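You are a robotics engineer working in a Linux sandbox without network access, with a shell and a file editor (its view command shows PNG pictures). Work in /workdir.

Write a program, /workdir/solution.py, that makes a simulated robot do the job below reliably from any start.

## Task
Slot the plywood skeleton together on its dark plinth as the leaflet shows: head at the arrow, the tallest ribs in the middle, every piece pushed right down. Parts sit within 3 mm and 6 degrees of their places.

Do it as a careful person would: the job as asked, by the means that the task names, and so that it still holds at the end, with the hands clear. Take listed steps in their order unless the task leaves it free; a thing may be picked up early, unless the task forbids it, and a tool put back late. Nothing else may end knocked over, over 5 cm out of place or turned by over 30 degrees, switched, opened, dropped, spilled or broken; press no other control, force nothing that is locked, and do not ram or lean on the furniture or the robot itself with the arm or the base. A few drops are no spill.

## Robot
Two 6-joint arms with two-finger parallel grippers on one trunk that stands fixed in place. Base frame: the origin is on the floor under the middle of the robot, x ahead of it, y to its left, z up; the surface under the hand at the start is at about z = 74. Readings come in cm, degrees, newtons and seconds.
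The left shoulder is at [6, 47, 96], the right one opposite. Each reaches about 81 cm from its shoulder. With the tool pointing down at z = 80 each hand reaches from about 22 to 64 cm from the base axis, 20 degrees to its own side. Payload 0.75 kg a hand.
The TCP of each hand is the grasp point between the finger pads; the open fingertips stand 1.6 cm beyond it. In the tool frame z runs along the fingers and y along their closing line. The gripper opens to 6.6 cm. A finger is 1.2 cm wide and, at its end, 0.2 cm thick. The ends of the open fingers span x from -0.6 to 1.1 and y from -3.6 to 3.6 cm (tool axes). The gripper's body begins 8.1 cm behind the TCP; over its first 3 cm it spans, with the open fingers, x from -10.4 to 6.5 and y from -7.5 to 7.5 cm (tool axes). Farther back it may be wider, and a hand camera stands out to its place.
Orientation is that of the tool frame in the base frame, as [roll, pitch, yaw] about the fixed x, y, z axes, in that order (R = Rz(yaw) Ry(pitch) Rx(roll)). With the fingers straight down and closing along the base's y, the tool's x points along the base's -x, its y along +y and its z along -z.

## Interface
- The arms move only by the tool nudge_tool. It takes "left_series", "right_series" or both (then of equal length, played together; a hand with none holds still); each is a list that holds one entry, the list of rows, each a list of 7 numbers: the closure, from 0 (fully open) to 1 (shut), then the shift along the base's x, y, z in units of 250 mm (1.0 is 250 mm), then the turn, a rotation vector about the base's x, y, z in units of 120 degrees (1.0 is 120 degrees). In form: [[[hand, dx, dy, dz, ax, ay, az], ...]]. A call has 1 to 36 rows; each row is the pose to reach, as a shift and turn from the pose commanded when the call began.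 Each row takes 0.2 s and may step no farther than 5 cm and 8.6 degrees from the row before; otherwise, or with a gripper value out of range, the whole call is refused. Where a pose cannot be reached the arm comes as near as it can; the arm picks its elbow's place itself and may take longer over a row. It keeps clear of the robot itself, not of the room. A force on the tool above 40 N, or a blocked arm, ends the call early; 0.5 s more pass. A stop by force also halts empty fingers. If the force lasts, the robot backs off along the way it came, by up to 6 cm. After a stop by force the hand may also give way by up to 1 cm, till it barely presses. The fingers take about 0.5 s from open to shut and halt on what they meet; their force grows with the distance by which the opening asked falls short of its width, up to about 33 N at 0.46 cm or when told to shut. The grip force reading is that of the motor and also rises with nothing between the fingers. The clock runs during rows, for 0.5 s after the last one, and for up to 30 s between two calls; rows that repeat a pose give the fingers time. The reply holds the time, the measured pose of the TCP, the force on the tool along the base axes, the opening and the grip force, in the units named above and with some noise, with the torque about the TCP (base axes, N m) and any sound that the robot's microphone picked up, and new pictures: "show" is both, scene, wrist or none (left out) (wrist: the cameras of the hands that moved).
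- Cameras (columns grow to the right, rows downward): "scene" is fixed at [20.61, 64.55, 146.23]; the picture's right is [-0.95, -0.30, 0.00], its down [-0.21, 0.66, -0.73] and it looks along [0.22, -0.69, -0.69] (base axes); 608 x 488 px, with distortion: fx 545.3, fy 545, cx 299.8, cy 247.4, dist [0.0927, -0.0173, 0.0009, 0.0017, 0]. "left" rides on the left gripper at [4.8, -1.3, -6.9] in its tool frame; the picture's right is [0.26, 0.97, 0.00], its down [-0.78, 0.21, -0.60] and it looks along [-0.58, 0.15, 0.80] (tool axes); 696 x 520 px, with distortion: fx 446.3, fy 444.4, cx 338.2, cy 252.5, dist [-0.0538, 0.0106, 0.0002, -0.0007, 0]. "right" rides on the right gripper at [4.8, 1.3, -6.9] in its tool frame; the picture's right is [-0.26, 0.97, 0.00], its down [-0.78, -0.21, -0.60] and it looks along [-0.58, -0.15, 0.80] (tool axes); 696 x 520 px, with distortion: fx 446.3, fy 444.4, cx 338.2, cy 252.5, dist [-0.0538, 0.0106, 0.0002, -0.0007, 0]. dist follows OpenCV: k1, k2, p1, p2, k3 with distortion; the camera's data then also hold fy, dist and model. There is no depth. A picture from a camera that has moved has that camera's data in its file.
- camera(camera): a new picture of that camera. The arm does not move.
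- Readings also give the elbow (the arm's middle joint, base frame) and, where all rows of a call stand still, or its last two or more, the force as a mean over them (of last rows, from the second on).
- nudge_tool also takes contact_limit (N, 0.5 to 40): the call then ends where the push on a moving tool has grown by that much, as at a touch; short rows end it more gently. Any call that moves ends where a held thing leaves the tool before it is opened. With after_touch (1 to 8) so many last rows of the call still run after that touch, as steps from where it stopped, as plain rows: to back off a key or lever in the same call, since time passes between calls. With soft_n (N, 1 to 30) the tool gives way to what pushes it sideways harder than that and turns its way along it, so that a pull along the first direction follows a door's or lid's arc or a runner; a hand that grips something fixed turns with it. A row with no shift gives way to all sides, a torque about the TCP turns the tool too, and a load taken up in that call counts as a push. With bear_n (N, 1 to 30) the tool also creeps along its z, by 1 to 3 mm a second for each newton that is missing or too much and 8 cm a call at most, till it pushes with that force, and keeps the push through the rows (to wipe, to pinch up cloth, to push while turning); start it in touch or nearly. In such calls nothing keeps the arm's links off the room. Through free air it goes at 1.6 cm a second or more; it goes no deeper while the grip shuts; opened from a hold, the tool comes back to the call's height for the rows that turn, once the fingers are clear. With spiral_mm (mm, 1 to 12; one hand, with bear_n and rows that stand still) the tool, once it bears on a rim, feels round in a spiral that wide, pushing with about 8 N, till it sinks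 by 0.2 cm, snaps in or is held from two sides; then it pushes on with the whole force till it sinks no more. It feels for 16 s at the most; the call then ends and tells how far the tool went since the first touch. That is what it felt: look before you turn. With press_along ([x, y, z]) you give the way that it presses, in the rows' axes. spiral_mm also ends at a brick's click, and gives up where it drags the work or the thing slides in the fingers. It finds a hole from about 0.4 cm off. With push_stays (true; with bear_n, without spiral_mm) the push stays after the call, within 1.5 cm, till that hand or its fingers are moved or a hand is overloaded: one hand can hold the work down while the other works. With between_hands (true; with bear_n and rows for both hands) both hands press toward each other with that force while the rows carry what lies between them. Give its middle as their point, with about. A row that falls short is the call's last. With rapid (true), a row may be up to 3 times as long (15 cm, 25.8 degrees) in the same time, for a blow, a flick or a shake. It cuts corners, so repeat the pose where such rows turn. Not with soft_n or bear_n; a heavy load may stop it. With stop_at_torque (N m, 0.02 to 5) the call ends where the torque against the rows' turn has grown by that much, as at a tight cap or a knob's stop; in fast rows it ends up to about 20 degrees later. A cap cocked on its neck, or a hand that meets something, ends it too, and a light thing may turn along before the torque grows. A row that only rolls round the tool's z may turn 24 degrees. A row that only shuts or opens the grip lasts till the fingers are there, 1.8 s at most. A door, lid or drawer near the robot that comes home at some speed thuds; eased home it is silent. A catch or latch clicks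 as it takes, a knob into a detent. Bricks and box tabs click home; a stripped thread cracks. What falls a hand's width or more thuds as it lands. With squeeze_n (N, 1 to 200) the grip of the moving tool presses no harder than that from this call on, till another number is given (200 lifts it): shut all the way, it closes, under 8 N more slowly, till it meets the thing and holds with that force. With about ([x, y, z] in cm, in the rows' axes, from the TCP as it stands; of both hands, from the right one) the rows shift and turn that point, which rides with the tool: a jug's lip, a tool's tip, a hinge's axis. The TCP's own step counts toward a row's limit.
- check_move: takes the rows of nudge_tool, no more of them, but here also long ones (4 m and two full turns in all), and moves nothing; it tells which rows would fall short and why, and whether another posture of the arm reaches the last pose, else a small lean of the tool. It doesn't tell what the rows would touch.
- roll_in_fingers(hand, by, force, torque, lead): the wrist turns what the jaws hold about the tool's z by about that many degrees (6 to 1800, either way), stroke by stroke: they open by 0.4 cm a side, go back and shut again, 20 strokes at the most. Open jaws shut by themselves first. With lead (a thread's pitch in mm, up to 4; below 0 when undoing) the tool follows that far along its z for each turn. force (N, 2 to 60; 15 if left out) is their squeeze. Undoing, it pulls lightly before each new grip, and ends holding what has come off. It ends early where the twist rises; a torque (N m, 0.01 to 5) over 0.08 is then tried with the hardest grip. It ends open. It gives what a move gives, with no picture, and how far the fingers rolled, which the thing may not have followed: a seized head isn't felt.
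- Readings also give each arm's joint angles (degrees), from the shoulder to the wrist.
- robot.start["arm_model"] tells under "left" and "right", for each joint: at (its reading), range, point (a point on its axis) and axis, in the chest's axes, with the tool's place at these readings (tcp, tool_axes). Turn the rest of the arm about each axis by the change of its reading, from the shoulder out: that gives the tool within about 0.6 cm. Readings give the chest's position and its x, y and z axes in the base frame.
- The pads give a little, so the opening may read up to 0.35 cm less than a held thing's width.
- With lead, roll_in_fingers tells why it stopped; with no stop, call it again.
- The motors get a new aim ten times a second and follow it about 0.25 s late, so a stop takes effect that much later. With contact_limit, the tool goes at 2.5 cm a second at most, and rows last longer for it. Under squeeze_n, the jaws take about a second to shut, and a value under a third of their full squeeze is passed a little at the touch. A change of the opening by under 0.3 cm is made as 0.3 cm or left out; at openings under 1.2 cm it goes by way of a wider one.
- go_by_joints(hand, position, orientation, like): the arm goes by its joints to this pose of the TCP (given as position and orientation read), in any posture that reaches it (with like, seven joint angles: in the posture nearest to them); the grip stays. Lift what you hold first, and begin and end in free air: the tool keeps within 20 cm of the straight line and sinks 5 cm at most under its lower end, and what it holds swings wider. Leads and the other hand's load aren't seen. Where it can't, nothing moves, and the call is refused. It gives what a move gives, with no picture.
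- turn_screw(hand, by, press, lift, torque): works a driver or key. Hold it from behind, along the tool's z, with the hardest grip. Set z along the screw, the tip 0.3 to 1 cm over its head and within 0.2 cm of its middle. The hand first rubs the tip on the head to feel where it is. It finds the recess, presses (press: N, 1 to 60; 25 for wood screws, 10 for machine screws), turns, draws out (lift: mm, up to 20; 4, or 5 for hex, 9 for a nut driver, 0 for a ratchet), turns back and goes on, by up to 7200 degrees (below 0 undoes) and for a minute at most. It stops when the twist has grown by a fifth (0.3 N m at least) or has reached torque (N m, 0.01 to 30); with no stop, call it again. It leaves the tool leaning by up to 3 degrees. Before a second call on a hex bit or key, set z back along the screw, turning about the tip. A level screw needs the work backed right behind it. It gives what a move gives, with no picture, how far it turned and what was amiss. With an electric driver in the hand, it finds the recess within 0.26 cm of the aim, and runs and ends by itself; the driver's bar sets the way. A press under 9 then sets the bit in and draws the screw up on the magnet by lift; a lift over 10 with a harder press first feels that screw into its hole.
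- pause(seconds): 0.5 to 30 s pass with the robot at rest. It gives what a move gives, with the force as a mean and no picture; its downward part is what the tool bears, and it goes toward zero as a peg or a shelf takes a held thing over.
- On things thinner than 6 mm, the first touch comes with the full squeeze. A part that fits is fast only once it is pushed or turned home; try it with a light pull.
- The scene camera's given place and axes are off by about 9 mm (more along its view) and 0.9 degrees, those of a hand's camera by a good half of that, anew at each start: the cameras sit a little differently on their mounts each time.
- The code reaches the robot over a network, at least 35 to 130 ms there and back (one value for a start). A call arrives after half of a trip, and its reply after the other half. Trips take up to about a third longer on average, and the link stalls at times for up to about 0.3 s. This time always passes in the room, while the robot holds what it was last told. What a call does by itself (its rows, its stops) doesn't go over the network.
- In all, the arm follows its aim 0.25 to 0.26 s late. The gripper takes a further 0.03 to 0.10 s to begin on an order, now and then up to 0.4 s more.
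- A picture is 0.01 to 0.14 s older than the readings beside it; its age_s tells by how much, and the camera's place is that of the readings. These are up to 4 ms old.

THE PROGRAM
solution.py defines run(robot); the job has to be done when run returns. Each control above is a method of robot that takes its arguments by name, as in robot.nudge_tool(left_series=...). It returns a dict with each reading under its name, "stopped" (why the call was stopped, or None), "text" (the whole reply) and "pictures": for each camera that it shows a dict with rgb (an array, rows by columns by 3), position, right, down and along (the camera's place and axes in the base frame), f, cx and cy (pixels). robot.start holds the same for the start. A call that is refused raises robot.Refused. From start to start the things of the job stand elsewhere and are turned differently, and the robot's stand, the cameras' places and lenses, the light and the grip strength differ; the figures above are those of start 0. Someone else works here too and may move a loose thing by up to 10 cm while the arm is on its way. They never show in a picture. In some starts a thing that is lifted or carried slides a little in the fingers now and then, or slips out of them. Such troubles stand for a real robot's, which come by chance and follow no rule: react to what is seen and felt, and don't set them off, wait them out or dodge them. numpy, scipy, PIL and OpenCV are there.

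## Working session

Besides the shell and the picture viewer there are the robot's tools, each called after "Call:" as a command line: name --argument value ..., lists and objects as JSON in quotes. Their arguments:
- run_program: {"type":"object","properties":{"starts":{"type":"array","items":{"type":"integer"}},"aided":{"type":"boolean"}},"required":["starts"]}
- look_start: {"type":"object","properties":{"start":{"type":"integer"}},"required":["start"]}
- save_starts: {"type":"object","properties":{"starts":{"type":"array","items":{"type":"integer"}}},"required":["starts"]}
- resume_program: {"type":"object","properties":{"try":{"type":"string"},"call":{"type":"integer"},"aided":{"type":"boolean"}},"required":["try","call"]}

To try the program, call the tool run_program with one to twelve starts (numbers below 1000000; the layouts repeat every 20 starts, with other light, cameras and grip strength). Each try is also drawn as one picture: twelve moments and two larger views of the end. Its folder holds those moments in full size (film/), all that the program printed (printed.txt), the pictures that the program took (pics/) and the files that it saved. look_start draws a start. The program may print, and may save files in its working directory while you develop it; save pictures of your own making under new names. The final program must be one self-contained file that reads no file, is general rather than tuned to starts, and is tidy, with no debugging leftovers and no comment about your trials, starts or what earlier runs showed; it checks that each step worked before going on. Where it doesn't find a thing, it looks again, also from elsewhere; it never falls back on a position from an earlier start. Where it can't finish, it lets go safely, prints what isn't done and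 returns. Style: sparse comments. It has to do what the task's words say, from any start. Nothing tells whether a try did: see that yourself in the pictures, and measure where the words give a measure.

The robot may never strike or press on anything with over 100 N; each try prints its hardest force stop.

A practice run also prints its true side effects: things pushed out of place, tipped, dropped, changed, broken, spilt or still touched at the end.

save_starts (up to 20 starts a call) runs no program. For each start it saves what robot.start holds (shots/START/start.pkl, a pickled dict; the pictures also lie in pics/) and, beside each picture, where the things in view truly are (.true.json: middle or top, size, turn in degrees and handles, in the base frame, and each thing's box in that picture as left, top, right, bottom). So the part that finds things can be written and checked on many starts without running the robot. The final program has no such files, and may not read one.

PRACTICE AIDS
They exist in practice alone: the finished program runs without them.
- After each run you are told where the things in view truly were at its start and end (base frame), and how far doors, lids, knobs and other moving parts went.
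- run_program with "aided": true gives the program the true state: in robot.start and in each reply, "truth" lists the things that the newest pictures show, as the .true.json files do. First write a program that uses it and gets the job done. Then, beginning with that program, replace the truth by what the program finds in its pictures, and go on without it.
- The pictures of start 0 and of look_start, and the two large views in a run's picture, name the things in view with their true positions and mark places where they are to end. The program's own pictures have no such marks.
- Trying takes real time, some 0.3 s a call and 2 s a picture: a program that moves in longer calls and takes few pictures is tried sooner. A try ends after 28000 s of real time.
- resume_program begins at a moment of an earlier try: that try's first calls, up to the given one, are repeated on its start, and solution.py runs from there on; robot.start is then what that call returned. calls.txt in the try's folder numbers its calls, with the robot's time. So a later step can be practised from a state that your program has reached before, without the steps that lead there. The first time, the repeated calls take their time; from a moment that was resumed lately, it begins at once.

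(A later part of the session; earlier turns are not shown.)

```bash
cd /workdir && cat src/f_find.py src/g_room.py
```

```text
# ---------------------------------------------------------------- finding things

CELL = 0.4
GRID_X, GRID_Y = np.arange(14, 82, CELL), np.arange(-60, 60, CELL)
ON_TABLE = np.array([1, 1, 0.01, 0.03, 0.03, 3.0])
IN_GROOVE = np.array([0.35, 0.04, 0.01, 1.2, 0.2, 0.6])
NUDGED = np.array([0.15, 0.15, 0.005, 0.02, 0.02, 0.7])
SEATED = np.array([0.06, 0.06, 0.15, 1.5, 1.2, 1.5])


def recalled(world, views):
    """Yields the views, each with the arms as they stood when it was taken."""
    now = world.reply
    try:
        for view in views:
            world.read(view.reply)
            yield view
    finally:
        world.read(now)


def mosaic(world, views, colours, height):
    """How much each spot at that height above the table shows one of the colours."""
    total, count = 0.4 * 0.05, 0.05
    for view in recalled(world, views):
        shade = np.max([view.colours[colour] for colour in colours], 0)
        value, seen = view.plan(shade, inv(world.table.pose()) @ view.arm.camera.pose(), GRID_X[:, None], GRID_Y, height)
        total, count = total + value * seen, count + seen
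    return (total / count).astype(np.float32)


def best_places(layers, count, yaws):
    """Matches layers of (map, [(polygon, weight)]) at all places; gives scores with poses on the table."""
    reach = int(max(norm(polygon, axis=1).max() for _, areas in layers for polygon, _ in areas) / CELL) + 1
    scores = []
    for yaw in yaws:
        score = 0
        for shade, areas in layers:
            kernel = np.zeros((2 * reach + 1,) * 2, np.float32)
            for polygon, weight in areas:
                mask = np.zeros(kernel.shape, np.uint8)
                corners = (np.array(polygon) @ rot((0, 0, yaw))[:2, :2].T / CELL + reach)[:, ::-1]
                cv2.fillPoly(mask, [np.round(corners * 16).astype(np.int32)], 1, shift=4)
                kernel += mask * np.float32(weight / mask.sum())
            score = score + cv2.filter2D(shade, -1, kernel, borderType=cv2.BORDER_CONSTANT)
        scores.append(score)
    scores, places = np.array(scores), []
    for _ in range(count):
        k, i, j = np.unravel_index(scores.argmax(), scores.shape)
        places.append((scores[k, i, j], shift(GRID_X[i], GRID_Y[j]) @ turn(z=yaws[k])))
        scores[abs((yaws - yaws[k] + 180) % 360 - 180) < 25, max(i - 6, 0):i + 7, max(j - 6, 0):j + 7] = -9
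    return places


def framed(width, depth, rim=1.0):
    """A filled rectangle that counts for a match, in a frame that counts against it."""
    sides = [(rectangle(k * (width + rim + 0.4) / 2, 0, rim, depth), -0.2) for k in (1, -1)]
    sides += [(rectangle(0, k * (depth + rim + 0.4) / 2, width, rim), -0.2) for k in (1, -1)]
    return [(rectangle(0, 0, width - 0.4, depth - 0.4), 1)] + sides


def plinth_places(world, views):
    yaws = np.arange(0, 360, 4)
    layers = [(mosaic(world, views, ['brown'], 1.4), framed(22.4, 10.8)),
              (mosaic(world, views, ['white'], 1.4), [(rectangle(-4.2, -4, 6.4, 1.6), 0.5)])]
    return best_places(layers, 2, yaws)


def rack_places(world, views, body):
    shade = mosaic(world, views, ['grey', 'wood'], body.shape.top)
    grid = np.stack(np.broadcast_arrays(GRID_X[:, None], GRID_Y, 0), -1)
    shade[GRID_X < 20] = 0
    for other in world.known():
        if other.name == 'rack':
            shade[(abs(apply(inv(other.local()), grid)) < (other.shape.length / 2, other.shape.width / 2, 9)).all(2)] = 0
    return best_places([(shade, framed(body.shape.length, body.shape.width))], 6, np.arange(-90, 90, 3))


def leaflet_places(world, views):
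    areas = [(rectangle(2, 0, 3.6, 41), 1), (rectangle(-2, 0, 3.6, 41), -1)]
    areas += [(rectangle(1, y, 2, 3), -0.2) for y in (-23, 23)]
    return best_places([(mosaic(world, views, ['white'], 0), areas)], 2, np.arange(-60, 61, 3))


def holder_places(world, views):
    def stripe(x0, x1, weight):
        return [(rectangle((x0 + x1) / 2, y, x1 - x0, 0.5), weight * w) for y, w in ((0, 1), (2.5, -0.25), (-2.5, -0.25))]

    upper = stripe(-15, 10, 1) + stripe(13, 18, -0.2) + stripe(-20, -16.5, -0.2)
    lower = stripe(8, 16, 0.4) + stripe(-18, -13, -0.2)
    layers = [(mosaic(world, views, ['wood'], z), areas) for z, areas in ((3.8, upper), (1.5, lower))]
    return best_places(layers, 4, np.arange(0, 360, 3))


def shown(view, shape, T):
    """A measure of how much of the shape is in the picture."""
    u = view.pixels(apply(inv(view.arm.camera.pose()) @ T, shape.points))
    return np.mean(view.inside(u) & view.at(view.free, u)) * np.ptp(u, axis=0).max() ** 0.3


def confirm(world, views, body, places, fitted, sigma=1.0, least=0.55):
    """Puts the body at that one of the places where its edges fit best."""
    def fit(place):
        body.attach(world.table, place, ON_TABLE * (sigma, sigma, 1, 1, 1, sigma))
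        return sum(share or 0 for view in recalled(world, views) for share in world.observe(view, fitted).values())

    before, best, every = world.snapshot(), (least, None), views
    for _, place in places:
        if any(other.parent is world.table and other is not body and other.shape.colour != 'wood' and
               other.shape.distance(apply(inv(other.local()) @ place, [(0, 0, 1)]), 2) < 2 for other in world.bodies):
            continue
        views = best_views(world, every, fitted[0].shape, world.table.pose() @ place @ fitted[0].offset(body), 3)
        score = fit(place) / len(views)
        if score > best[0]:
            best = score, world.snapshot()
        world.restore(before)
    if best[1]:
        world.restore(best[1])
    return bool(best[1])


def best_views(world, views, shape, T, count):
    ranks = [shown(view, shape, T) for view in recalled(world, views)]
    return [views[i] for i in np.argsort(ranks)[::-1][:count]]


def refit(world, views, bodies):
    """Fits the bodies in all the views; gives those that do not fit where they should show."""
    shares = [world.observe(view, bodies) for view in recalled(world, views)]
    return [body for body in bodies if np.mean([s[body] for s in shares if s[body] is not None] or 1) < 0.3]


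def still_there(world, views, body):
    if body.parent:
        body.loosen(NUDGED * 2)
    return bool(body.parent) and not refit(world, best_views(world, views, body.shape, body.pose(), 4), [body])


def weigh(world, views, part):
    """Fits the piece, and gives the evidence that it is there."""
    vote = 0
    for view in recalled(world, views):
        world.observe(view, [part], 0.4)
        vote += world.evidence(view, part, part.shape)
    return vote


def find_at(world, views, part, base, poses, sigma):
    """Puts the piece on the base at that one of the poses where its edges fit best, if they fit anywhere."""
    before, best = world.snapshot(), (40, None)
    for T in poses:
        part.attach(base, inv(base.pose()) @ T, sigma, shift(z=part.shape.height / 2))
        near = best_views(world, views, part.shape, T, 6)
        weigh(world, near, part)
        best = max(best, (weigh(world, near, part), world.snapshot()), key=lambda item: item[0])
        world.restore(before)
    if best[1]:
        world.restore(best[1])
    return bool(best[1])


def name_parts(world, views, racks, parts):
    """Matches the pieces to the outlines that stand in the racks' grooves."""
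    x, z = np.meshgrid(np.arange(-5, 5, 0.2), np.arange(1.3, 13, 0.2))
    grooves = [(rack, shift(0, y, rack.shape.floor)) for rack in racks for y in rack.shape.grooves]
    wood = [[] for _ in grooves]
    for view in recalled(world, views):
        for found, (rack, local) in zip(wood, grooves):
            value, seen = view.plan(view.colours['wood'], inv(rack.pose() @ local) @ view.arm.camera.pose(), x, 0, z)
            found.append(np.where(seen, value, 0.8))
    wood = [np.sort(found, 0)[:2].mean(0) - 0.5 for found in wood]

    def mask(name, way, along):
        corners = (SHAPES[name].outline * (way, 1) + (along + 5, -1.3)) / 0.2
        return cv2.fillPoly(np.zeros(x.shape, np.uint8), [np.round(corners * 16).astype(np.int32)], 1, shift=4)

    def stand(part, g, s):
        (rack, local), (way, along) = grooves[g], stands[s]
        part.attach(rack, local @ shift(along) @ turn(z=180 * (way < 0)), IN_GROOVE)

    names = np.array([part.name for part in parts])
    stands = [(way, along) for way in (1, -1) for along in np.arange(-2.4, 2.5, 0.2)]
    scores = {name: np.einsum('gij,sij->gs', wood, [mask(name, *stand) for stand in stands]) for name in sorted(set(names))}
    table = np.array([scores[name].max(1) for name in names])
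    tenants = {g: parts[k] for g, k in zip(*linear_sum_assignment(-table.T))}
    for g, part in tenants.items():
        stand(part, g, scores[part.name][g].argmax())
    refit(world, views, list(tenants.values()))

    # The outlines overlap, so the likelier names are then weighed by their edges.
    before, votes, ways = world.snapshot(), np.full(table.shape, -999.0), {}
    for g, part in tenants.items():
        best = best_views(world, views, part.shape, part.pose(), 5)
        for name in (name for name in scores if name == part.name or scores[name][g].max() > table[:, g].max() - 60):
            part.shape = SHAPES[name]
            halves = np.arange(len(stands)).reshape(2, -1)[:1 + (name not in SYMMETRIC)]
            for s in (half[scores[name][g, half].argmax()] for half in halves):
                stand(part, g, s)
                ways[name, g] = max(ways.get((name, g), (-999, 0)), (weigh(world, best, part), s))
                votes[names == name, g] = ways[name, g][0]
                world.restore(before)
        part.shape = SHAPES[part.name]
    for part in parts:
        part.parent = None
    for g, k in zip(*linear_sum_assignment(-np.maximum(votes, 0).T)):
        if votes[k, g] > 0:
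            stand(parts[k], g, ways[names[k], g][1])
    refit(world, views, [part for part in parts if part.parent])
    return votes, table


def face_arrow(world, views, body):
    """Turns the plinth round if its white arrow shows at the other end."""
    inner = np.array([[4, 1, 1], [2, 2, 2], [1, 3, 2], [1, 2, 3]]) @ np.array(ARROW) / 6
    contrast = 0
    for view in recalled(world, views):
        camera = inv(body.pose()) @ view.arm.camera.pose()
        for way in (1, -1):
            white, seen = view.plan(view.colours['white'], camera, *(way * inner.T), 1.4)
            contrast += way * (white * seen).sum()
    if contrast < 0:
        body.attach(world.table, body.local() @ turn(z=180), ON_TABLE * 0.3)
    return abs(contrast) > 1.5


def find_plinth(world, views, body):
    """Finds the plinth in one view, then brings the others into line with it, which calibrates the arms."""
    found = [(plinth_places(world, [view]), view) for view in views]
    before, best = world.snapshot(), (0.5, None)
    for places, first in sorted(found, key=lambda item: -item[0][0][0])[:4]:
        if confirm(world, [first], body, places, [body], 3, 0.85):
            shares = {}
            for least in (0.88, 0.88, 0.7):
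                rest = [view for view in best_views(world, views, body.shape, body.pose(), None) if not shares.get(view)]
                shares.update({view: world.observe(view, [body], least)[body] for view in recalled(world, rest)})
            score = min(np.mean([share for view, share in shares.items() if share is not None and view.arm is arm] or 0)
                        for arm in {view.arm for view in views})
            best = max(best, (score, world.snapshot()), key=lambda item: item[0])
        world.restore(before)
        if best[0] > 0.85:
            break
    if best[1]:
        world.restore(best[1])
    return bool(best[1]) and face_arrow(world, views, body)


def find_rack(world, views, body):
    """Finds a rack, and then how far it extends."""
    body.shape = rack(7)
    if not confirm(world, views, body, rack_places(world, views, body), [body]):
        return False
    options = [(rack(count), shift(y=3.6 * k)) for count, ks in ((7, (-1, 0, 1)), (8, (-1.5, -0.5, 0.5, 1.5))) for k in ks]
    scores = np.zeros(len(options))
    for view in recalled(world, views):
        if world.observe(view, [body])[body]:
            scores += [world.evidence(view, body, *option) for option in options]
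    body.shape, local = options[scores.argmax()]
    body.attach(world.table, body.local() @ local, ON_TABLE * 0.2)
    return True


# ---------------------------------------------------------------- ways through the room

class Room:
    """What an arm has to keep clear of."""

    def __init__(self, arm, without=(), alone=False, moved=()):
        world, other = arm.world, arm.world.other(arm)
        poses = {body: body.pose() for body in world.known() if body.parent is not arm and body not in without}
        poses.update(moved)
        things = [(body.shape, T) for body, T in poses.items()] + [(TRUNK, np.eye(4))]
        self.things = [(shape, inv(T)) for shape, T in things]
        corners = [apply(T, np.vstack([face for face, _ in shape.faces])) for shape, T in things]
        self.boxes = np.array([(c.min(0), c.max(0)) for c in corners]).reshape(-1, 2, 3)
        self.floor = world.table.pose()[2, 3]
        self.top = max([self.floor + 13] + [c[:, 2].max() for c, (s, _) in zip(corners, things) if s.colour == 'wood'])
        self.arm, self.others = arm, []
        if not alone:
            self.avoid(other, [other.q])

    def avoid(self, other, postures, thickness=2.5, cloud=None):
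        cloud = other.cloud() if cloud is None else cloud
        hands = np.vstack([apply(other.hand(q)[0], cloud) for q in postures])
        links = np.vstack([other.links(q) for q in postures])
        self.others = [(cKDTree(hands), thickness), (cKDTree(links), 4.5 + thickness)]

    def apart(self, q):
        """How far the arm's links keep from the other arm."""
        links = self.arm.links(q)
        return min([tree.query(links)[0].min() - thickness - 4.5 for tree, thickness in self.others], default=9)

    def admits(self, T, spare=0):
        """Whether the arm reaches the pose with its links clear of the other arm."""
        return (q := self.arm.reach(T)) is not None and self.apart(q) > spare

    def clearance(self, points, within=4.0):
        least = min(within, points[:, 2].min() - self.floor)
        near = ((self.boxes[:, 0] < points.max(0) + least) & (self.boxes[:, 1] > points.min(0) - least)).all(1)
        for i in np.flatnonzero(near):
            low, high = self.boxes[i]
            close = points[((points > low - max(least, 0)) & (points < high + max(least, 0))).all(1)]
            if len(close):
                least = min(least, self.things[i][0].distance(apply(self.things[i][1], close), max(least, 0.01)))
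        for tree, thickness in self.others:
            least = min(least, tree.query(points[::2], distance_upper_bound=within + thickness)[0].min() - thickness)
        return least


def within_reach(arm, T):
    """The pose, drawn toward the shoulder if it lies too far out."""
    way = apply(T, WRIST) - arm.pivots[1]
    far = np.sqrt(max((LONGEST - 1.5) ** 2 - way[2] ** 2, 100))
    return pose(way * (1, 1, 0) * min(far / norm(way[:2]) - 1, 0)) @ T


def climb(arm, room, cloud, q):
    """Postures that lead up from q, each step where there is most room, and how low the hand reaches in each."""
    def step(x, y):
        after = arm.solve(within_reach(arm, shift(x, y, 2.5) @ T), postures[-1])[0]
        return room.clearance(apply(arm.hand(after)[0], cloud), 2.4) - 0.1 * np.hypot(x, y), after

    postures, bottoms = [q], []
    while True:
        T = arm.hand(postures[-1])[0]
        bottoms.append(apply(T, cloud)[:, 2].min())
        if bottoms[-1] > room.top + 7 or len(postures) > 10:
            return postures, np.array(bottoms)
        steps = [step(0, 0)]
        steps += [step(x, y) for x, y in ((0.7, 0), (-0.7, 0), (0, 0.7), (0, -0.7)) if steps[0][0] < 2.3]
        postures.append(max(steps, key=lambda item: item[0])[1])


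def routes(arm, end, room, cloud):
    """Lists of postures from here to the end, the better ones first. A load is carried as low as may be."""
    distance = norm(offset(arm.pose(), arm.hand(end)[0]) * (1, 1, 0.3, 0.2, 0.2, 0.2))
    if distance < 10:
        yield [arm.q, end]
    climbs, random = [climb(arm, room, cloud, q) for q in (arm.q, end)], np.random.default_rng(0)

    def up_to(level):
        return [postures[:1 + (bottoms < level).sum()] for postures, bottoms in climbs]

    low = np.arange(max(bottoms[0] for _, bottoms in climbs) - 0.5, room.top + 7, 2.5)
    for level in [*low[:9 * bool(arm.load())], room.top + 2, room.top + 6, *low]:
        out, back = up_to(level)
        yield out + back[::-1]
    for _ in range(40):
        ends, aside = up_to(room.top + random.uniform(-8, 8)), pose(random.normal((-6, 8 * arm.sign, 2), (7, 7, 3)))
        middle = [arm.solve(within_reach(arm, aside @ arm.hand(way[-1])[0]), way[-1])[0] for way in ends]
        yield ends[0] + middle + ends[1][::-1]


def paced(arm, corners, room, cloud, margins, wanted):
    """Rows of joint angles through the corners, shorter where things are near; None if the way is not free."""
    marks = np.array([apply(arm.hand(q)[0], box((0, 6), (0, 6), (0, -20))) for q in corners])
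    lengths = np.maximum(norm(np.diff(marks, axis=0), axis=2).max(1), abs(np.diff(corners, axis=0)).max(1) / 2.2)
    along = np.r_[0, np.cumsum(lengths + 1e-6)]
    path, s, step = [], 0, 0.8
    while s < along[-1]:
        s = min(s + step, along[-1])
        path.append(np.array([np.interp(s, along, angles) for angles in np.transpose(corners)]))
        free = min(room.clearance(apply(arm.hand(path[-1])[0], cloud)), room.apart(path[-1]))
        if free < min(wanted, margins[0] - 0.25 + 0.1 * s, margins[1] - 0.25 + 0.1 * (along[-1] - s)):
            return None
        step = min(np.clip(free, 0.8, 3.4), step + 0.7, 0.8 + 0.4 * (along[-1] - s))
    return path


def free_way(arm, goal, thickness=2.5):
    end, other = arm.reach(goal, 0.3), arm.world.other(arm)
    if end is None:
        raise Trouble(f'the {arm.side} arm cannot reach there')
    room, cloud = Room(arm, alone=True), arm.cloud()
    room.avoid(other, [other.q], thickness)
    margins = [min(room.clearance(apply(T, cloud)), room.apart(q)) for T, q in ((arm.pose(), arm.q), (goal, end))]
    for wanted, give in ((1.8, 0), (0.7, 0.3)):
        for corners in routes(arm, end, room, cloud):
            if path := paced(arm, corners, room, cloud, np.subtract(margins, give), wanted):
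                return path


def travel(arm, goal):
    if not (path := free_way(arm, goal) or free_way(arm, goal, 1.3)):
        raise Trouble(f'the {arm.side} arm finds no free way')
    arm.learn_aim(arm.glide(path))


def first_free(arm, poses, room, cloud, wanted):
    for T in (within_reach(arm, T) for T in poses):
        if room.clearance(apply(T, cloud)) > wanted and arm.reach(T) is not None:
            return T
    raise Trouble(f'the {arm.side} arm finds no room there')


def park(arm):
    """Sends the arm off to the side; the other one goes first if it bars the way."""
    def rest(mover):
        return hand_at((30, 34 * mover.sign, 103), -25 * mover.sign, 5)

    for mover in (arm, arm.world.other(arm)):
        if min(arm.miss(rest(arm)), mover.miss(rest(mover))) > 3 and (path := free_way(mover, rest(mover))):
            mover.glide(path)
    if arm.miss(rest(arm)) > 3:
        travel(arm, rest(arm))


def make_way(arm, poses):
    """Sends the other arm off if it stands near the way through these poses."""
    room, cloud = Room(arm, arm.world.bodies), arm.cloud()
    postures = [arm.q] + [arm.solve(within_reach(arm, raised(T, h)), arm.home)[0] for T in poses for h in (10, 0)]
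    passed = [q for a, b in zip(postures, postures[1:]) for q in np.linspace(a, b, 5)[1:]]
    if min(min(room.clearance(apply(arm.hand(q)[0], cloud), 2), room.apart(q)) for q in passed) < 2:
        park(arm.world.other(arm))


def looking_at(arm, point, yaw, dip, distance):
    """The hand's pose that shows the point a little below the open fingers."""
    camera = pose(point) @ turn(z=yaw) @ turn(y=90 + dip) @ shift(z=-distance) @ turn(y=-7) @ turn(z=90)
    return camera @ inv(arm.camera.local())


def vantages(arm, frame, subjects, keep_off=(), unlike=()):
    """Free poses from which the camera measures the subjects at the frame, above all along its y; the best first.

    The other hand is to pass the poses `keep_off`, and is taken to stand at the first of them.
    """
    world, other, point = arm.world, arm.world.other(arm), frame[:3, 3]
    room, cloud, scene = Room(arm), arm.cloud(), world.known()
    room.avoid(other, [other.q] + [other.solve(T, other.q)[0] for T in keep_off])
    ground = room.boxes[[shape.colour in ('grey', 'brown', 'wood') for shape, _ in room.things], :, 1]
    way = point - arm.pivots[1]
    ahead, options = np.arctan2(way[1], way[0]) / RAD, []

    def free(T):
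        P = apply(T, cloud)
        unknown = (P[:, 1] < ground.min()) | (P[:, 1] > ground.max())
        return P[unknown, 2].min(initial=999) > room.floor + 13 and room.clearance(P, 2.1) > 2 and room.admits(T, 2)

    for asides, dips in ((range(-60, 61, 20), (28, 42, 58)), (range(-50, 51, 20), (21, 35, 50))):
        for aside, dip in itertools.product(asides, dips) if len(options) < 6 else ():
            poses = (looking_at(arm, point, ahead + aside, dip, distance) for distance in (15, 18, 22, 27, 33, 40))
            options += itertools.islice(filter(free, poses), 1)
    stand = next(iter(keep_off), other.pose())
    poses = [stand @ body.local() if body.parent is other else body.pose() for body in scene]
    items = [(body.shape, T) for body, T in zip(scene, poses)] + other.pieces(stand)
    wooden = np.array([shape.colour == 'wood' for shape, _ in items] + [False] * 4)

    def doubt(T):
        to_camera, view, total = inv(T @ arm.camera.local()), arm.view, 0
        view.render([(shape, to_camera @ M) for shape, M in items + arm.pieces(T)])
        for group in subjects:
            information = np.diag(np.repeat((10.0, 0.2), 3))
            for i in map(scene.index, group):
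                P, N, bare = view.samples(items[i][0], to_camera @ poses[i], i, real=False)
                if len(P) >= 20:
                    u, G = view.motion(apply(inv(frame) @ poses[i], P), to_camera @ frame)
                    G, weight = (G * N[..., None]).sum(1), np.where(wooden[view.at(view.item, u + 2 * N)], 0.2, 1)
                    information += without_swell(G, weight * 4 / max(1, len(P) / 100), bare).T @ G
            total += np.diag(np.linalg.inv(information)) @ (0.3, 1, 0.3, 0.001, 0.001, 0.001)
        return total * 3 ** sum(norm(offset(T, old)[3:]) < 25 for old in unlike)

    return sorted(options, key=doubt)


def take_vantage(arm, poses):
    """Goes to the first of the poses that has a free way, and gives it."""
    for T in poses[:4]:
        if path := free_way(arm, T) or free_way(arm, T, 1.3):
            arm.learn_aim(arm.glide(path))
            arm.open()
            return [T]
    return []
```

```bash
cd /workdir && cat src/h_plan.py src/i_job.py
```

```text
# ---------------------------------------------------------------- places and grips

class Place:
    """Where a piece is to sit on a base. It first meets something `lead` above that, near its point `seat`."""

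    def __init__(self, name, base, nominal, seat, lead, supports=()):
        self.name, self.base, self.nominal, self.lead, self.supports = name, base, nominal, lead, supports
        self.seat, self.part = np.array([0, 0, seat]), None
        self.overhangs = bool(supports) and abs(nominal[0, 3]) > 9
        self.play = 2.0 if base.name != 'plinth' else 0.0

    def pose(self):
        shifts = []
        for support in self.supports:
            joint = apply(inv(support.nominal) @ self.nominal, self.seat) * (1, 0, 1)
            shifts.append(apply(support.part.offset(self.base), joint) - apply(support.nominal, joint))
        return self.base.pose() @ pose(np.mean(shifts or [np.zeros(3)], 0)) @ self.nominal

    def fill(self, part):
        """Takes the piece to sit here. From the backbone on, the skeleton's pieces go with one another."""
        parent = self.supports[0].part if len(self.supports) == 1 else self.base
        along = shift(np.clip(self.error(part)[0], -self.play, self.play))
        self.part = part.attach(parent, inv(parent.pose()) @ self.pose() @ along, SEATED * 1.5, pose(self.seat))
        for legs in self.supports if len(self.supports) == 2 else ():
            legs.part.attach(part, inv(part.pose()) @ legs.part.pose(), SEATED, shift(z=5.5))

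    def vacate(self):
        for body in self.part.family()[::-1]:
            body.attach(self.base, body.offset(self.base), SEATED)
        self.part = None

    def error(self, part):
        return untwist(about(-self.seat, inv(self.pose()) @ part.pose()))

    def takes(self, part):
        error = self.error(part)
        across = np.hypot(max(abs(error[0]) - self.play, 0), error[1])
        return abs(error[2]) < 0.3 and across < 0.35 and abs(error[3:]).max() < 7 + 2 * self.play


def leaflet_steps(base):
    def across(name, x, z, seat, lead, supports=()):
        return Place(name, base, shift(x, 0, z) @ turn(z=90), seat, lead, supports)

    legs = [across('pair of legs', x, 0.5, 0, 0.9) for x in (-9, 9)]
    spine = [Place('backbone', base, shift(z=5), 1, 2.6, legs)]
    ribs = [[across(name, way * x, 4, 3.6, 2.8, spine) for way in (-1, 1)] for name, x in zip(RIBS, (1, 3, 5, 7))]
    tails = [across('tail bone', x, z, 1.5, 2.8, spine) for x, z in ((14, 4.2), (11.6, 5.2))]
    neck = [across('neck crosspiece', -13.4, 7.2, 1.4, 2.4, spine)]
    skulls = [Place('skull half', base, shift(-13.4, y, 7.6), 1.4, 2.4, neck) for y in (-1.4, 1.4)]
    return [legs, spine, *ribs, tails[:1], tails[1:], neck, skulls]


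def free_grooves(part, racks):
    middle = (part.shape.outline[:, 0].max() + part.shape.outline[:, 0].min()) / 2
    places = []
    for rack in racks:
        shape = rack.shape
        taken = [body.local()[1, 3] for body in part.world.bodies if body.parent is rack and body is not part]
        places += [Place(part.name, rack, shift(0, y, shape.floor) @ turn(z=yaw) @ shift(-middle), 0, shape.top - shape.floor)
                   for y in shape.grooves if all(abs(y - other) > 1 for other in taken)
                   for yaw in (0, 180)[:1 + (part.name not in SYMMETRIC)]]
    return sorted(places, key=lambda place: abs(place.pose()[1, 3]))


# Spots to grip, in the piece's plane: x, z, the width across its edges (0: by its faces) and a cost.
SPOTS = {name: [(1.5, 3.6, 0, 0.8), (0, height - 1.3, 0, 1)] +
         [(0, max(height - 3.5, 6.4), 1.42, 0), (0, height - 1.7, 1.35, 0.7)] * (height > 8) for name, height in RIBS.items()}
SPOTS.update({'pair of legs': [(0, 4.2, 0, 0), (1.8, 4.2, 0, 0.6)],
              'backbone': [(x, 2.05, 0, (x / 6) ** 2) for x in (0, 2, -2, 4, -4, 6, -6)],
              'tail bone': [(0, 3.1, 0, 0), (1.1, 1, 0, 0.8)],
              'neck crosspiece': [(0, 1.4, 5, 3), (1.5, 1.2, 0, 0)],
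              'skull half': [(-1.3, 2, 0, 0), (-0.3, 2.7, 0, 0.6), (-2.9, 1.9, 0, 0.8)]})


class Grip:
    """The hand's pose in the piece's frame, and the side from which it comes.

    A leaning hand turns the piece square to its pads.
    """

    def __init__(self, held, width, cost, lean=0, away=(0, 0, 1)):
        self.held, self.local, self.width, self.cost, self.away = held, held @ turn(x=lean), width, cost, np.array(away)
        self.opening, self.release = min(width + 1.3, OPEN), width + 0.65

    def backed(self, distance):
        return pose(self.away * distance) @ self.local


def upright_grips(name):
    leans = (0, 5, -5, 10, -10, 15, -15) if name == 'backbone' else (0,)
    for (x, z, width, cost), yaw, tilt, lean in itertools.product(SPOTS[name], (0, 180), range(-40, 61, 5), leans):
        for side in (1, -1) if name in SYMMETRIC and x else (1,):
            held = hand_at((side * x, 0, z), yaw + 90 * (width > 0), tilt)
            yield Grip(held, width or PLY, cost + (tilt / 45) ** 2 + 0.7 * (tilt < 0) + (lean / 7) ** 2, lean)


class Move:
    """One arm takes a piece with a grip and brings it to a place, perhaps turned round."""

    def __init__(self, arm, part, grip, place, flip, cost):
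        self.arm, self.part, self.grip, self.place, self.flip, self.cost = arm, part, grip, place, flip, cost


def best_move(arm, part, start, places, grips, room=None):
    """The cheapest way for the arm to bring the piece to one of the places, from the start pose or from its hand."""
    flips = [np.eye(4)] + [turn(z=180)] * (part.name in SYMMETRIC)
    targets = [(place, flip, place.pose() @ flip) for place in places for flip in flips]
    options = []
    for grip in grips:
        first = [start @ grip.backed(h) for h in (0, 2.5) if start is not None]
        far = max(map(arm.stretch, first), default=0)
        for place, flip, target in targets if far < LONGEST + 2 else ():
            second = [raised(target @ grip.held, h) for h in (0, place.lead + 1.2)]
            stretch = max(far, *map(arm.stretch, second))
            way = second[0][:3, 3] - arm.pivots[1]
            easy = hand_at(way, np.arctan2(way[1], way[0]) / RAD, 20)
            if stretch < LONGEST + 2:
                twisted = max(norm(offset(easy, T)[3:]) for T in first[:1] + second[:1])
                cost = grip.cost + ramp(stretch, 54, 62) ** 2 * 1.5 + (twisted / 130) ** 2
                options.append((Move(arm, part, grip, place, flip, cost), first, second))
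    empty, best, seen = Room(arm, [part], alone=True), None, {}
    room = room or Room(arm, alone=True, moved={part: start} if start is not None else {})
    for move, first, second in sorted(options, key=lambda option: option[0].cost):
        limit = best.cost if best else 9
        if move.cost > limit:
            break
        if move.grip not in seen:
            cloud = arm.cloud(move.grip.opening, False)
            free = min((room.clearance(apply(T, cloud), 0.6) for T in first), default=0.6)
            seen[move.grip] = free if free > 0.2 and all(room.admits(T) for T in first) else -1
        free = seen[move.grip]
        if free > 0.2:
            cloud = np.vstack([arm.cloud(gap, False) for gap in (move.grip.width, move.grip.release)])
            free = min(free, *(empty.clearance(apply(T, cloud), 0.6) for T in second))
        move.cost += 2 * (0.6 - free) + 10 * max(0.25 - free, 0)
        if free > -0.15 and move.cost < limit and all(empty.admits(T) for T in second):
            best = move
    return best


def plan(world, parts, places, racks):
    """The moves that bring one of the pieces to one of the places, by way of a free groove if need be."""
    def direct(part, start):
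        moves = (best_move(arm, part, start, places, upright_grips(part.name)) for arm in world.arms)
        return [move for move in moves if move]

    plans = [[move] for part in parts for move in direct(part, part.pose())]
    for part in parts if min([moves[0].cost for moves in plans], default=9) > 3.5 else ():
        for groove in free_grooves(part, racks)[:6]:
            for last in direct(part, groove.pose()):
                first = best_move(world.other(last.arm), part, part.pose(), [groove], upright_grips(part.name))
                plans += [[first, last]] if first else []
    if not plans:
        raise Trouble(f'no arm can bring the {places[0].name} to its place')
    return min(plans, key=lambda moves: sum(move.cost + 1 for move in moves))


# ---------------------------------------------------------------- taking and fitting pieces

TIPPED = np.array([0.01, 0.01, 0.01, 0.3, 1.2, 0.3])
LEAN = 10


def see(arm, base, part, doubt, frame=np.eye(4)):
    """Takes a picture and fits the base with what stands on it, and then the piece, more loosely if need be."""
    world, view = arm.world, arm.world.look(arm)
    bodies = [body for body in base.family() if body is not part] + [part]
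    for body in bodies:
        body.loosen(NUDGED * 0.05 if body is base else SEATED * 0.1)
    shares = world.observe(view, bodies)
    for factor in (1, 3):
        if shares[part] == 0:
            before = world.snapshot()
            part.loosen(doubt * factor, frame)
            shares.update(world.observe(view, [part], 0.65))
            if not shares[part]:
                world.restore(before)
    return shares


def pick(move):
    arm, part, grip, base = move.arm, move.part, move.grip, move.part.root()

    def hand(distance):
        return part.pose() @ grip.backed(distance)

    make_way(arm, [hand(0)])
    travel(arm, first_free(arm, map(hand, np.arange(4, 30, 1.5)), Room(arm), arm.cloud(OPEN), 2))
    arm.open()
    base.loosen(NUDGED)
    part.loosen(IN_GROOVE * (0.3, 1, 1, 1, 1, 1))
    shares = see(arm, base, part, SEATED * 1.5)
    if not (shares[base] or shares[part]) or shares[part] == 0:
        raise Trouble(f'the {part.name} is not where it was')
    arm.jaws(grip.opening)
    travel(arm, hand(2.5))
    arm.settle(hand(2.5), 0.2, tries=2)
    arm.move(hand(0.05), 0.7)
    arm.settle(hand(0), 0.13, tries=3)
    arm.jaws(0)
    if not -0.4 < arm.gap - grip.width < 0.25:
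        raise Trouble(f'the fingers did not close on the {part.name}')
    slip = untwist(inv(arm.pose()) @ hand(0)) * (1, 0, 1, 0, 1, 0)
    arm.hold(part, twist(slip) @ inv(grip.held))
    arm.move(raised(arm.pose(), 3.2), 0.6)
    base.loosen(NUDGED)


def lay_down(arm):
    """Lowers the load onto a free spot of the table and lets it go."""
    room, cloud, here = Room(arm), arm.cloud(), arm.pose()
    height = here[2, 3] + room.floor + 0.15 - apply(here, cloud)[:, 2].min()
    room.floor -= 20
    spots = [pose((x, y, height), here[:3, :3]) for x in range(34, 57, 3) for y in range(-24, 25, 3)]
    for T in sorted(spots, key=lambda T: -room.clearance(apply(T, cloud), 8)):
        if room.admits(T) and room.admits(raised(T, 3)):
            travel(arm, raised(T, 3))
            arm.move(T, 0.5)
            arm.load().parent = None
            return arm.jaws(arm.gap + 2)
    raise Trouble(f'the {arm.side} arm finds no spot to put its load down')


class Fitting:
    """Sets a held piece into its place, while the other hand's camera watches."""

    def __init__(self, move):
        self.move, self.arm, self.part, self.place = move, move.arm, move.part, move.place
        self.world, self.base, self.lead = move.arm.world, move.place.base, move.place.lead
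        self.watcher, self.vantages, self.aside, self.caught = self.world.other(self.arm), [], 0.0, None
        T = self.place.pose()
        self.way = np.sign(T[:3, 1] @ (self.arm.pivots[1] - T[:3, 3]))
        self.slant = (0, 0) if self.place.supports else (-0.28, LEAN)
        # Held lightly, a blocked piece slides in the fingers rather than jam or tip the skeleton.
        self.light = len(self.place.supports) == 1 and (self.place.overhangs or move.grip.width == PLY)

    def hand(self, lift, aside=0.0, lean=0.0):
        """The hand's pose for the piece at that height; once its fork has caught, the hand no longer twists it."""
        T = self.place.pose() @ shift(0, self.way * aside, lift) @ about((0, self.way * PLY / 2, 0), turn(x=-self.way * lean))
        if self.caught is not None:
            T = T @ about(self.place.seat, turn(0, *untwist(inv(self.caught) @ self.part.local())[4:]))
        return T @ inv(self.part.local())

    def error(self):
        return self.place.error(self.part) * (1, self.way, 1, 1, 1, 1)

    def see(self, arm):
        return see(arm, self.base, self.part, IN_HAND * 2, inv(self.part.local()))

    def look(self, force=1.0):
        """Looks after a touch; gives the piece's shift and turn from its place."""
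        self.base.loosen(NUDGED)
        self.part.loosen(IN_HAND * force, inv(self.part.local()))
        self.world.P[self.arm.wander, self.arm.wander] += np.diag(WANDER ** 2)
        for support in self.place.supports:
            support.part.loosen(SEATED, pose(support.seat))
        if self.place.overhangs:
            spine = next(body for body in self.base.family() if body.name == 'backbone')
            spine.loosen(TIPPED, shift(9 * np.sign(self.place.nominal[0, 3]), 0, -4))
        for again in range(3):
            if again:
                self.watch([self.arm.pose()])
            if self.see(self.watcher)[self.part]:
                return self.error()
        raise Trouble(f'the {self.part.name} does not show in the fingers')

    def arrive(self):
        poses = [self.hand(self.lead + h, *self.slant) for h in np.arange(1.5, 30)]
        above = first_free(self.arm, poses, Room(self.arm, alone=True), self.arm.cloud(), 0.9)
        make_way(self.arm, [above])
        travel(self.arm, above)

    def watch(self, poses=()):
        """Brings the other camera to a place that it has not had yet."""
        frame = self.place.pose() @ pose(self.place.seat + (0, 0, min(self.lead, 1)))
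        others = [body for body in self.base.family() if body is not self.part]
        self.vantages += take_vantage(self.watcher, vantages(self.watcher, frame, [[self.part], others], poses, self.vantages))
        self.base.loosen(NUDGED)

    def sight(self):
        for _ in range(3):
            self.watch([self.hand(0.8, *self.slant), self.hand(self.lead, *self.slant), self.hand(0)])
            self.see(self.arm)
            shares = self.see(self.watcher)
            if shares.pop(self.part) and np.mean([share for share in shares.values() if share is not None] or 0) > 0.4:
                return
        raise Trouble(f'the {self.part.name} or its place does not show where it should')

    def hover(self):
        arm = self.arm
        arm.move(self.hand(self.lead + 0.45, *self.slant))
        self.see(arm)
        self.see(self.watcher)
        goal, seat = self.hand(self.lead + 0.4, *self.slant), apply(self.part.local(), self.place.seat)
        arm.settle(goal, 0.08, seat)
        if arm.miss(goal, seat) > 0.5 or arm.solve(self.hand(0), arm.q)[1] > 0.1:
            raise Trouble(f'the {self.part.name} cannot be held over its place with this grip')

    def lower(self, lift, gain=0.0):
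        """Goes to that height over the slot; with a gain, learns how far the arm drifts along the backbone."""
        self.arm.move(self.hand(lift, self.aside), 0.3)
        self.aside = np.clip(self.aside - gain * self.error()[1], -0.35, 0.35)

    def into_slot(self):
        """Lowers the piece until its fork catches, lines the slots up and goes on down."""
        self.caught = self.part.local()
        for _ in range(4):
            self.lower(1.75, 0.25)
            error = self.look(0.4)
            for lift in (1.65, 1.55, 1.5):
                if norm(error[:2]) > 0.1 or error[2] > 2:
                    self.lower(lift, 0.25)
                    error = self.error()
            if norm(error[:2]) > 0.4 or abs(error[4:]).max() > 6:
                return False
            if self.light:
                self.arm.jaws(0, 1)
            for lift in (0.75, 0.55, 0.35, 0.15) if self.light else (0.1,):
                self.lower(min(lift, error[2] - 0.05))
                expected, error = self.error()[2], self.look()
                if error[2] < 0.25 or error[2] > max(expected + 0.15, 0.85):
                    break
                self.aside *= error[2] > 0.85
            if not 0.6 < error[2] < 1.3:
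                return error[2] < 1
            self.aside -= 0.07 * np.sign(error[1]) * (abs(error[1]) > 0.1)
        return False

    def into_mortise(self):
        """Leans the piece so that its lower edge dips in, slides it to the far wall and rights it there."""
        def glide(*stations):
            self.arm.follow([self.hand(self.lead + z, y, lean) for y, z, lean in stations])

        glide(*((y, z, LEAN) for y, z in ((-0.28, 0.1), (-0.26, -0.15), (-0.1, -0.3), (0.15, -0.4), (0.4, -0.45))))
        push = 0.4
        while (error := self.look())[1] < -0.07 and error[2] > self.lead - 0.25 and push < 1:
            push += 0.3
            glide((push, -0.45, LEAN))
        if abs(error[0]) > 0.22 + self.place.play or abs(error[1]) > 0.2:
            return False
        glide(*((push * k, z, lean) for k, z, lean in
                ((1, -0.5, 8), (0.9, -0.55, 6), (0.8, -0.6, 4), (0.7, -0.7, 2), (0.5, -0.8, 0), (0.2, -0.9, 0))))
        return self.look()[2] < self.lead - 0.3

    def let_go(self):
        arm, part, place = self.arm, self.part, self.place
        if not self.light:
            arm.move(self.hand(-0.3), 0.3)
        back = (part.pose() @ self.move.flip)[:3, :3] @ self.move.grip.away
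        place.fill(part)
        arm.jaws(self.move.grip.release)
        arm.move(within_reach(arm, pose(3 * back) @ arm.pose()), 0.7)
        self.base.loosen(NUDGED)
        for again in range(3):
            if again:
                park(arm)
                self.watch()
                part.loosen(SEATED, pose(place.seat))
            if see(self.watcher, self.base, part, SEATED * 2, pose(place.seat))[part] and place.takes(part):
                return
        place.vacate()
        raise Trouble(f'the {part.name} does not sit in its place')

    def withdraw(self):
        self.caught = None
        if self.arm.load():
            if len(self.place.supports) == 1:
                self.arm.jaws(0, 1)
            self.arm.move(raised(self.arm.pose(), max(self.lead + 0.5 - self.error()[2], 0.1)), 0.5)
            self.arm.jaws(0)

    def run(self):
        self.arm.hold(self.part, self.part.local() @ self.move.flip)
        self.arrive()
        for attempt in range(3 if self.place.supports else 8):
            if attempt in (0, 1, 2, 5):
                self.sight()
            self.hover()
            try:
                if self.into_slot() if self.place.supports else self.into_mortise():
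                    return self.let_go()
            finally:
                self.withdraw()
        raise Trouble(f'the {self.part.name} does not go in')
```

```bash
cd /workdir && cat src/j_job.py; ls src; cat dev/trace.py
```

```text
# ---------------------------------------------------------------- the job

# Places of the left hand for a look over the table, with heading and tilt; the right hand mirrors them.
SURVEY = [((36, 12, 101), -30, -5), ((19, 12, 102), -15, 8), ((19, 32, 102), -15, 8), ((33, 44, 102), -100, 10),
          ((50, 26, 98), -100, 5)]
TRIES = 10


class Job:
    def __init__(self, robot):
        self.world = world = World(robot)
        self.plinth, self.holder = world.add('plinth', plinth()), world.add('holder', holder())
        self.leaflet = world.add('leaflet', leaflet())
        self.racks = [world.add('rack', rack(7)) for _ in range(2)]
        self.steps = leaflet_steps(self.plinth)
        self.places = [place for step in self.steps for place in step]
        self.parts = [world.add(place.name, SHAPES[place.name]) for place in self.places]
        self.spine = next(part for part in self.parts if part.name == 'backbone')
        self.random = np.random.default_rng(0)
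        for arm in world.arms:
            world.look(arm, robot.start['pictures'][arm.side])

    def loose(self):
        return [part for part in self.parts if all(place.part is not part for place in self.places)]

    def due(self):
        """The free places of the leaflet's first unfinished step."""
        return next(filter(None, ([place for place in step if not place.part] for step in self.steps)), [])

    def grooves(self, part):
        return free_grooves(part, [self.holder] if part is self.spine else self.racks)

    def look_from(self, arm, poses, stray):
        views = []
        park(self.world.other(arm))
        for T in poses if not arm.load() else ():
            T = moved(T, self.random.uniform(-1, 1, 6) * (4, 6, 1, 0, 0, 15) * stray)
            if arm.reach(T) is not None:
                travel(arm, T)
                arm.open()
                views.append(self.world.look(arm))
        return views

    def look_round(self, stray):
        return [view for arm in self.world.arms for view in self.look_from(
            arm, [hand_at((x, y * arm.sign, z), yaw * arm.sign, tilt) for (x, y, z), yaw, tilt in SURVEY], stray)]

    def look_along(self, body, stray):
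        T = body.pose()
        arm = min(self.world.arms, key=lambda arm: arm.stretch(T))
        poses = [looking_at(arm, apply(T, (0, end * body.shape.width / 4, 3)), heading(T) + way * 60, 58, 29)
                 for way, end in ((1, 1), (1, -1), (-1, -1), (-1, 1))]
        return self.look_from(arm, poses, stray / 2)

    def take_stock(self, stray):
        """Finds out where everything is."""
        world, loose = self.world, self.loose()
        views = self.look_round(stray)
        for part in loose:
            part.parent = part.parent if part.parent in world.arms else None
        if not (still_there(world, views, self.plinth) or find_plinth(world, views, self.plinth)):
            raise Trouble('the plinth was not found')
        for body in self.racks:
            body.parent = body.parent if still_there(world, views, body) else None
        if not all(body.parent or find_rack(world, views, body) for body in self.racks):
            raise Trouble('a rack was not found')
        if self.spine in loose and not self.spine.parent:
            self.spine.attach(self.holder, shift(z=self.holder.shape.floor), IN_GROOVE)
            if not confirm(world, views, self.holder, holder_places(world, views), [self.spine]):
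                self.spine.parent = None
        if not self.leaflet.parent:
            confirm(world, views, self.leaflet, leaflet_places(world, views), [self.leaflet])
        refit(world, views, [body for body in world.known() if body is not self.leaflet])
        self.check(views)
        self.find_seated(views)
        racked = [part for part in self.loose() if not part.parent and part is not self.spine]
        if racked:
            views += [view for body in self.racks[::-1] for view in self.look_along(body, stray)]
            name_parts(world, views, self.racks, racked)
        for part in self.loose():
            if not part.parent:
                raise Trouble(f'the {part.name} was not found')

    def find_seated(self, views):
        """Looks for pieces at the places that are due, where one may have been let go."""
        for place in self.due():
            part = next((part for part in self.parts if part.name == place.name and not part.parent), None)
            poses = [raised(place.pose(), lift) for lift in (0, 1)]
            if part and find_at(self.world, views, part, self.plinth, poses, SEATED * 2) and place.takes(part):
                place.fill(part)

    def check(self, views):
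        """Gives the places whose pieces do not sit, and vacates those that bear nothing."""
        filled = [place for place in self.places if place.part]
        for place in filled:
            place.part.loosen(SEATED, pose(place.seat))
        gone = refit(self.world, views, self.plinth.family())
        faults = [place for place in filled if place.part in gone or not place.takes(place.part)]
        for place in faults[::-1]:
            if not any(other.part and place in other.supports for other in self.places):
                part = place.part
                place.vacate()
                part.parent = None if part in gone else part.parent
        return faults

    def put_back(self):
        """Sets what the hands hold into a free groove."""
        for arm in self.world.arms:
            if not arm.load() and not arm.opening:
                arm.jaws(arm.gap + 1)
        for arm in self.world.arms:
            if part := arm.load():
                try:
                    arm.jaws(0)
                    grooves = [groove for groove in self.grooves(part) if self.random.random() < 0.7 or part is self.spine]
                    if move := best_move(arm, part, None, grooves, [Grip(inv(part.local()), arm.gap, 0)]):
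                        Fitting(move).run()
                except Trouble as trouble:
                    print(f'Trouble while putting back: {trouble}.')

    def empty_hands(self):
        for _ in range(2):
            self.put_back()
        for arm in self.world.arms:
            if arm.load():
                lay_down(arm)

    def build(self):
        while places := self.due():
            parts = [part for part in self.loose() if part.name == places[0].name]
            for move in plan(self.world, parts, places, self.racks):
                pick(move)
                Fitting(move).run()

    def inspect(self):
        views = []
        for arm in self.world.arms:
            park(self.world.other(arm))
            poses = []
            for x in (-11, 11):
                frame = self.plinth.pose() @ shift(x, 0, 7) @ turn(z=90)
                poses += take_vantage(arm, vantages(arm, frame, [self.plinth.family()], unlike=poses * 2))
                views.append(self.world.look(arm))
        return self.check(views)

    def work(self):
        """Gives what is left undone."""
        for attempt in range(TRIES):
            try:
                self.put_back()
                self.take_stock(attempt > 0)
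                self.empty_hands()
                self.build()
                faults = self.inspect()
                if not self.due():
                    return [f'the {place.name} does not sit right' for place in faults]
            except Trouble as trouble:
                print(f'Trouble: {trouble}.')
        return [f'the {place.name} is not in its place' for place in self.places if not place.part] or ['the last check']

    def leave(self):
        for step in (self.empty_hands, *(lambda arm=arm: park(arm) for arm in self.world.arms)):
            try:
                step()
            except Trouble as trouble:
                print(f'Trouble while leaving: {trouble}.')


def run(robot):
    job = Job(robot)
    undone = job.work()
    job.leave()
    print('Not done: ' + '; '.join(undone) + '.' if undone else 'The skeleton is complete.')
a_geo.py
b_shapes.py
c_view.py
d_world.py
e_arm.py
f_find.py
g_room.py
h_plan.py
i_job.py
j_job.py


# ---- dev tracing
LOG = open('trace.txt', 'w', buffering=1) if os.getcwd() != '/workdir' else open('/workdir/tmp/trace.txt', 'w', buffering=1)
SEE = 'see' if os.getcwd() != '/workdir' else '/workdir/tmp/see'
os.makedirs(SEE, exist_ok=True)
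_sf = open('states.pkl' if os.getcwd() != '/workdir' else os.devnull, 'wb')
class Dbg: move = None; n = 0; job = None; skip = 0; tries = []; hook = None; last = 0
def F(v, k=2): return ' '.join('%.*f' % (k, x) for x in np.ravel(v))
def E6(e): return F(e[:3] * 10, 1) + ' |' + F(e[3:], 1)
def note(*a):
    w = Dbg.job.world
    LOG.write(' '.join(map(str, ('%d %.0fs' % (len(w.robot.log) - 1, w.reply['time_s']), *a))) + '\n')
_print = print
def print(*a):
    _print(len(Dbg.job.world.robot.log) - 1, *a); note('PRINT', *a)
    if sys.exc_info()[0]: traceback.print_exc(file=LOG)
def _overlay(world, view, point=None):
    scene = world.known(); world.draw(view, scene); C = inv(view.arm.camera.pose())
    im = (255 * (view.rgb / 255.) ** .75).astype(np.uint8)
    for i, b in enumerate(scene):
        M = C @ b.pose(); P = view.samples(b.shape, M, i, 5)[0]
        for x, y in np.round(view.pixels(apply(M, P))).astype(int): im[y, x] = (0, 255, 255) if b.shape.colour == 'wood' else (255, 0, 255)
    return im[::-1, ::-1, ::-1]
def wrap(cls, name=None):
    def deco(f):
        if name is None: old = globals()[cls]; globals()[cls] = lambda *a, **k: f(old, *a, **k)
        else: old = getattr(cls, name); setattr(cls, name, lambda *a, **k: f(old, *a, **k))
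    return deco
AB = lambda n: {'tallest rib': 'A', 'tall rib': 'B', 'short rib': 'C', 'shortest rib': 'D'}.get(n, n[0])
def show(m):
    L = m.grip.held
    return '%s %s w%.1f(%.1f,%.1f)t%.0f c%.1f' % (m.part.name, m.arm.side[0].upper(), m.grip.width, L[0, 3], L[2, 3], -np.arcsin(L[2, 0]) / RAD, m.cost)
def _doubt(w, part, base, seat):
    H = adjoint(shift(*-seat)) @ w.relative(part, base); return np.sqrt(np.diag(H @ w.P @ H.T))
@wrap(Job, '__init__')
def _(old, job, robot):
    Dbg.job = job; old(job, robot)
    if RESUME:
        S = [s for s in read_states(RESUME[0]) if s['n'] == RESUME[1] and s['tag'] != 'see'][0]
        _restore(job, S, robot.now); Dbg.skip = 2 * (S['tag'] == 'plan')
@wrap('see')
def _(old, arm, base, *more):
    job = Dbg.job; _dump(job, _sf, 'see'); s = old(arm, base, *more); m = Dbg.move; n = len(job.world.robot.log) - 1
    cv2.imwrite('%s/%04d.jpg' % (SEE, n), _overlay(job.world, arm.view), [1, 88])
    e = ''
    if m and m.place and base is m.place.base and (m.part.root() is base or m.part.parent is m.arm): e = ' err ' + E6(m.place.error(m.part)) + (' sunk %.1f' % (10 * (inv(m.place.pose()) @ base.pose() @ m.place.nominal)[2, 3]) if m.place.overhangs else '') + ' sd ' + F(_doubt(job.world, m.part, base, m.place.seat)[:3] * 10, 1) + ' base ' + F(base.local()[:2, 3]) + ' %.1f' % heading(base.local())
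    note(' see', arm.side[0], ''.join('-' if v is None else 'X' if v == 0 else str(min(int(v * 10), 9)) for v in s.values()) + e)
    return s
@wrap('pick')
def _(old, m, *a):
    Dbg.move = None; note('PICK', show(m)); old(m, *a); note(' gap %.2f' % m.arm.gap, E6(untwist(m.part.local() @ m.grip.held)))
    if Dbg.hook: Dbg.hook(m)
@wrap('plan')
def _(old, *a): Dbg.move = None; _dump(Dbg.job, _sf, 'plan'); return old(*a)
@wrap(Job, 'put_back')
def _(old, job):
    if Dbg.skip: Dbg.skip -= 1; return
    Dbg.move = None
    if any(a.load() for a in job.world.arms) or Dbg.last != len(job.world.robot.log): _dump(job, _sf, 'stow'); note('STOW')
    Dbg.last = len(job.world.robot.log); old(job)
@wrap(Job, 'take_stock')
def _(old, job, stray):
    if Dbg.skip: Dbg.skip -= 1; return
    Dbg.move = None; _dump(job, _sf, 'stock'); note('STOCK'); old(job, stray)
    note(' racks', [''.join(AB(p.name) + ('' if p.name[:2] != 'sk' else '+-'[int((job.plinth.pose()[:3, 1] @ p.pose()[:3, 0]) < 0)]) for p in sorted((p for p in job.parts if p.parent is r), key=lambda p: abs(p.pose()[1, 3] - job.plinth.pose()[1, 3]))) for r in job.racks], [a.mount_found for a in job.world.arms])
@wrap('name_parts')
def _(old, world, views, racks, parts):
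    _dump(Dbg.job, _sf, 'name'); votes, table = old(world, views, racks, parts); names = np.array([p.name for p in parts])
    r, c = linear_sum_assignment(-votes.T); base = votes.T[r, c].sum(); m = []
    for g, k in zip(r, c):
        V = votes.copy(); V[names == names[k], g] = -999; a, b = linear_sum_assignment(-V.T); m.append(base - V.T[a, b].sum())
    note(' names views', len(views), 'margin', np.sort(m)[:3].astype(int), 'least', np.sort(votes.T[r, c])[:3].astype(int))
@wrap(Job, 'check')
def _(old, job, views):
    _dump(job, _sf, 'check'); f = old(job, views); P = [p for p in job.places if p.part]
    if P:
        E = np.array([untwist(about(-p.seat, inv(job.plinth.pose() @ p.nominal) @ p.part.pose())) for p in P]); note('CHECK faults', [p.name for p in f], 'worst', E6(abs(E).max(0)), 'at', abs(E).argmax(0))
        for i, v in enumerate(recalled(job.world, views)): cv2.imwrite('%s/%04d.jpg' % (SEE, 9000 + i), _overlay(job.world, v), [1, 88])
    return f
@wrap(Fitting, 'run')
def _(old, f):
    m = Dbg.move = f.move; note('PUT', m.place.base.name, F(m.place.nominal[:2, 3], 1)); Dbg.tries.append([AB(m.part.name), 0]); old(f)
@wrap(Fitting, 'hover')
def _(old, f): Dbg.tries[-1][1] += 1; old(f)
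@wrap(Fitting, 'lower')
def _(old, f, lift, *a):
    if lift == 1.75 and f.error()[2] < 1.6: Dbg.tries[-1][0] += "'"
    old(f, lift, *a)
@wrap('find_at')
def _(old, world, views, part, *a):
    r = old(world, views, part, *a); note(' find_at', part.name, r); return r
@wrap(Arm, 'glide')
def _(old, arm, path, *a, **k):
    ways = old(arm, path, *a, **k); m = Dbg.move
    if m and m.place and m.arm is arm and m.part.parent is arm:
        note('  mv%d lag %s q %s -> %s' % (len(path), F(offset(arm.hand(path[-1])[0], arm.pose())[:3] * 10, 1), F(arm.q - path[-1], 1), E6(m.place.error(m.part))))
    return ways
@wrap('take_vantage')
def _(old, arm, poses):
    r = old(arm, poses)
    if not r: note(' vantage none of', len(poses)); return r
    C = r[0] @ arm.camera.local(); d = (C @ turn(z=-90) @ turn(y=7))[:3, 2]; m = Dbg.move
    note(' vantage yaw %.0f dip %.0f dist %.0f of %d' % (np.arctan2(d[1], d[0]) / RAD, -np.arcsin(d[2]) / RAD, norm(C[:3, 3] - m.place.pose()[:3, 3]) if m else 0, len(poses))); return r
_run = run
def run(robot):
    t = time.time(); now = robot.start
    robot = Recorder(robot, *(REPLAY or (RESUME and (f'/workdir/runs/{RESUME[0]}/log.pkl', RESUME[1]))))
    if RESUME:
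        for e in robot.old[1:]: robot.log.append(e)
        robot.now = next(e[2] for e in robot.old[::-1] if 'left_position' in e[2])
    try: _run(robot)
    except Exception: _print(traceback.format_exc().splitlines()[-1]); traceback.print_exc(file=LOG)
    finally: _print('real %.0f cpu %.0f' % (time.time() - t, time.process_time()), ' '.join('%s%d' % tuple(x) for x in Dbg.tries))
import sys
REPLAY = RESUME = ()
```

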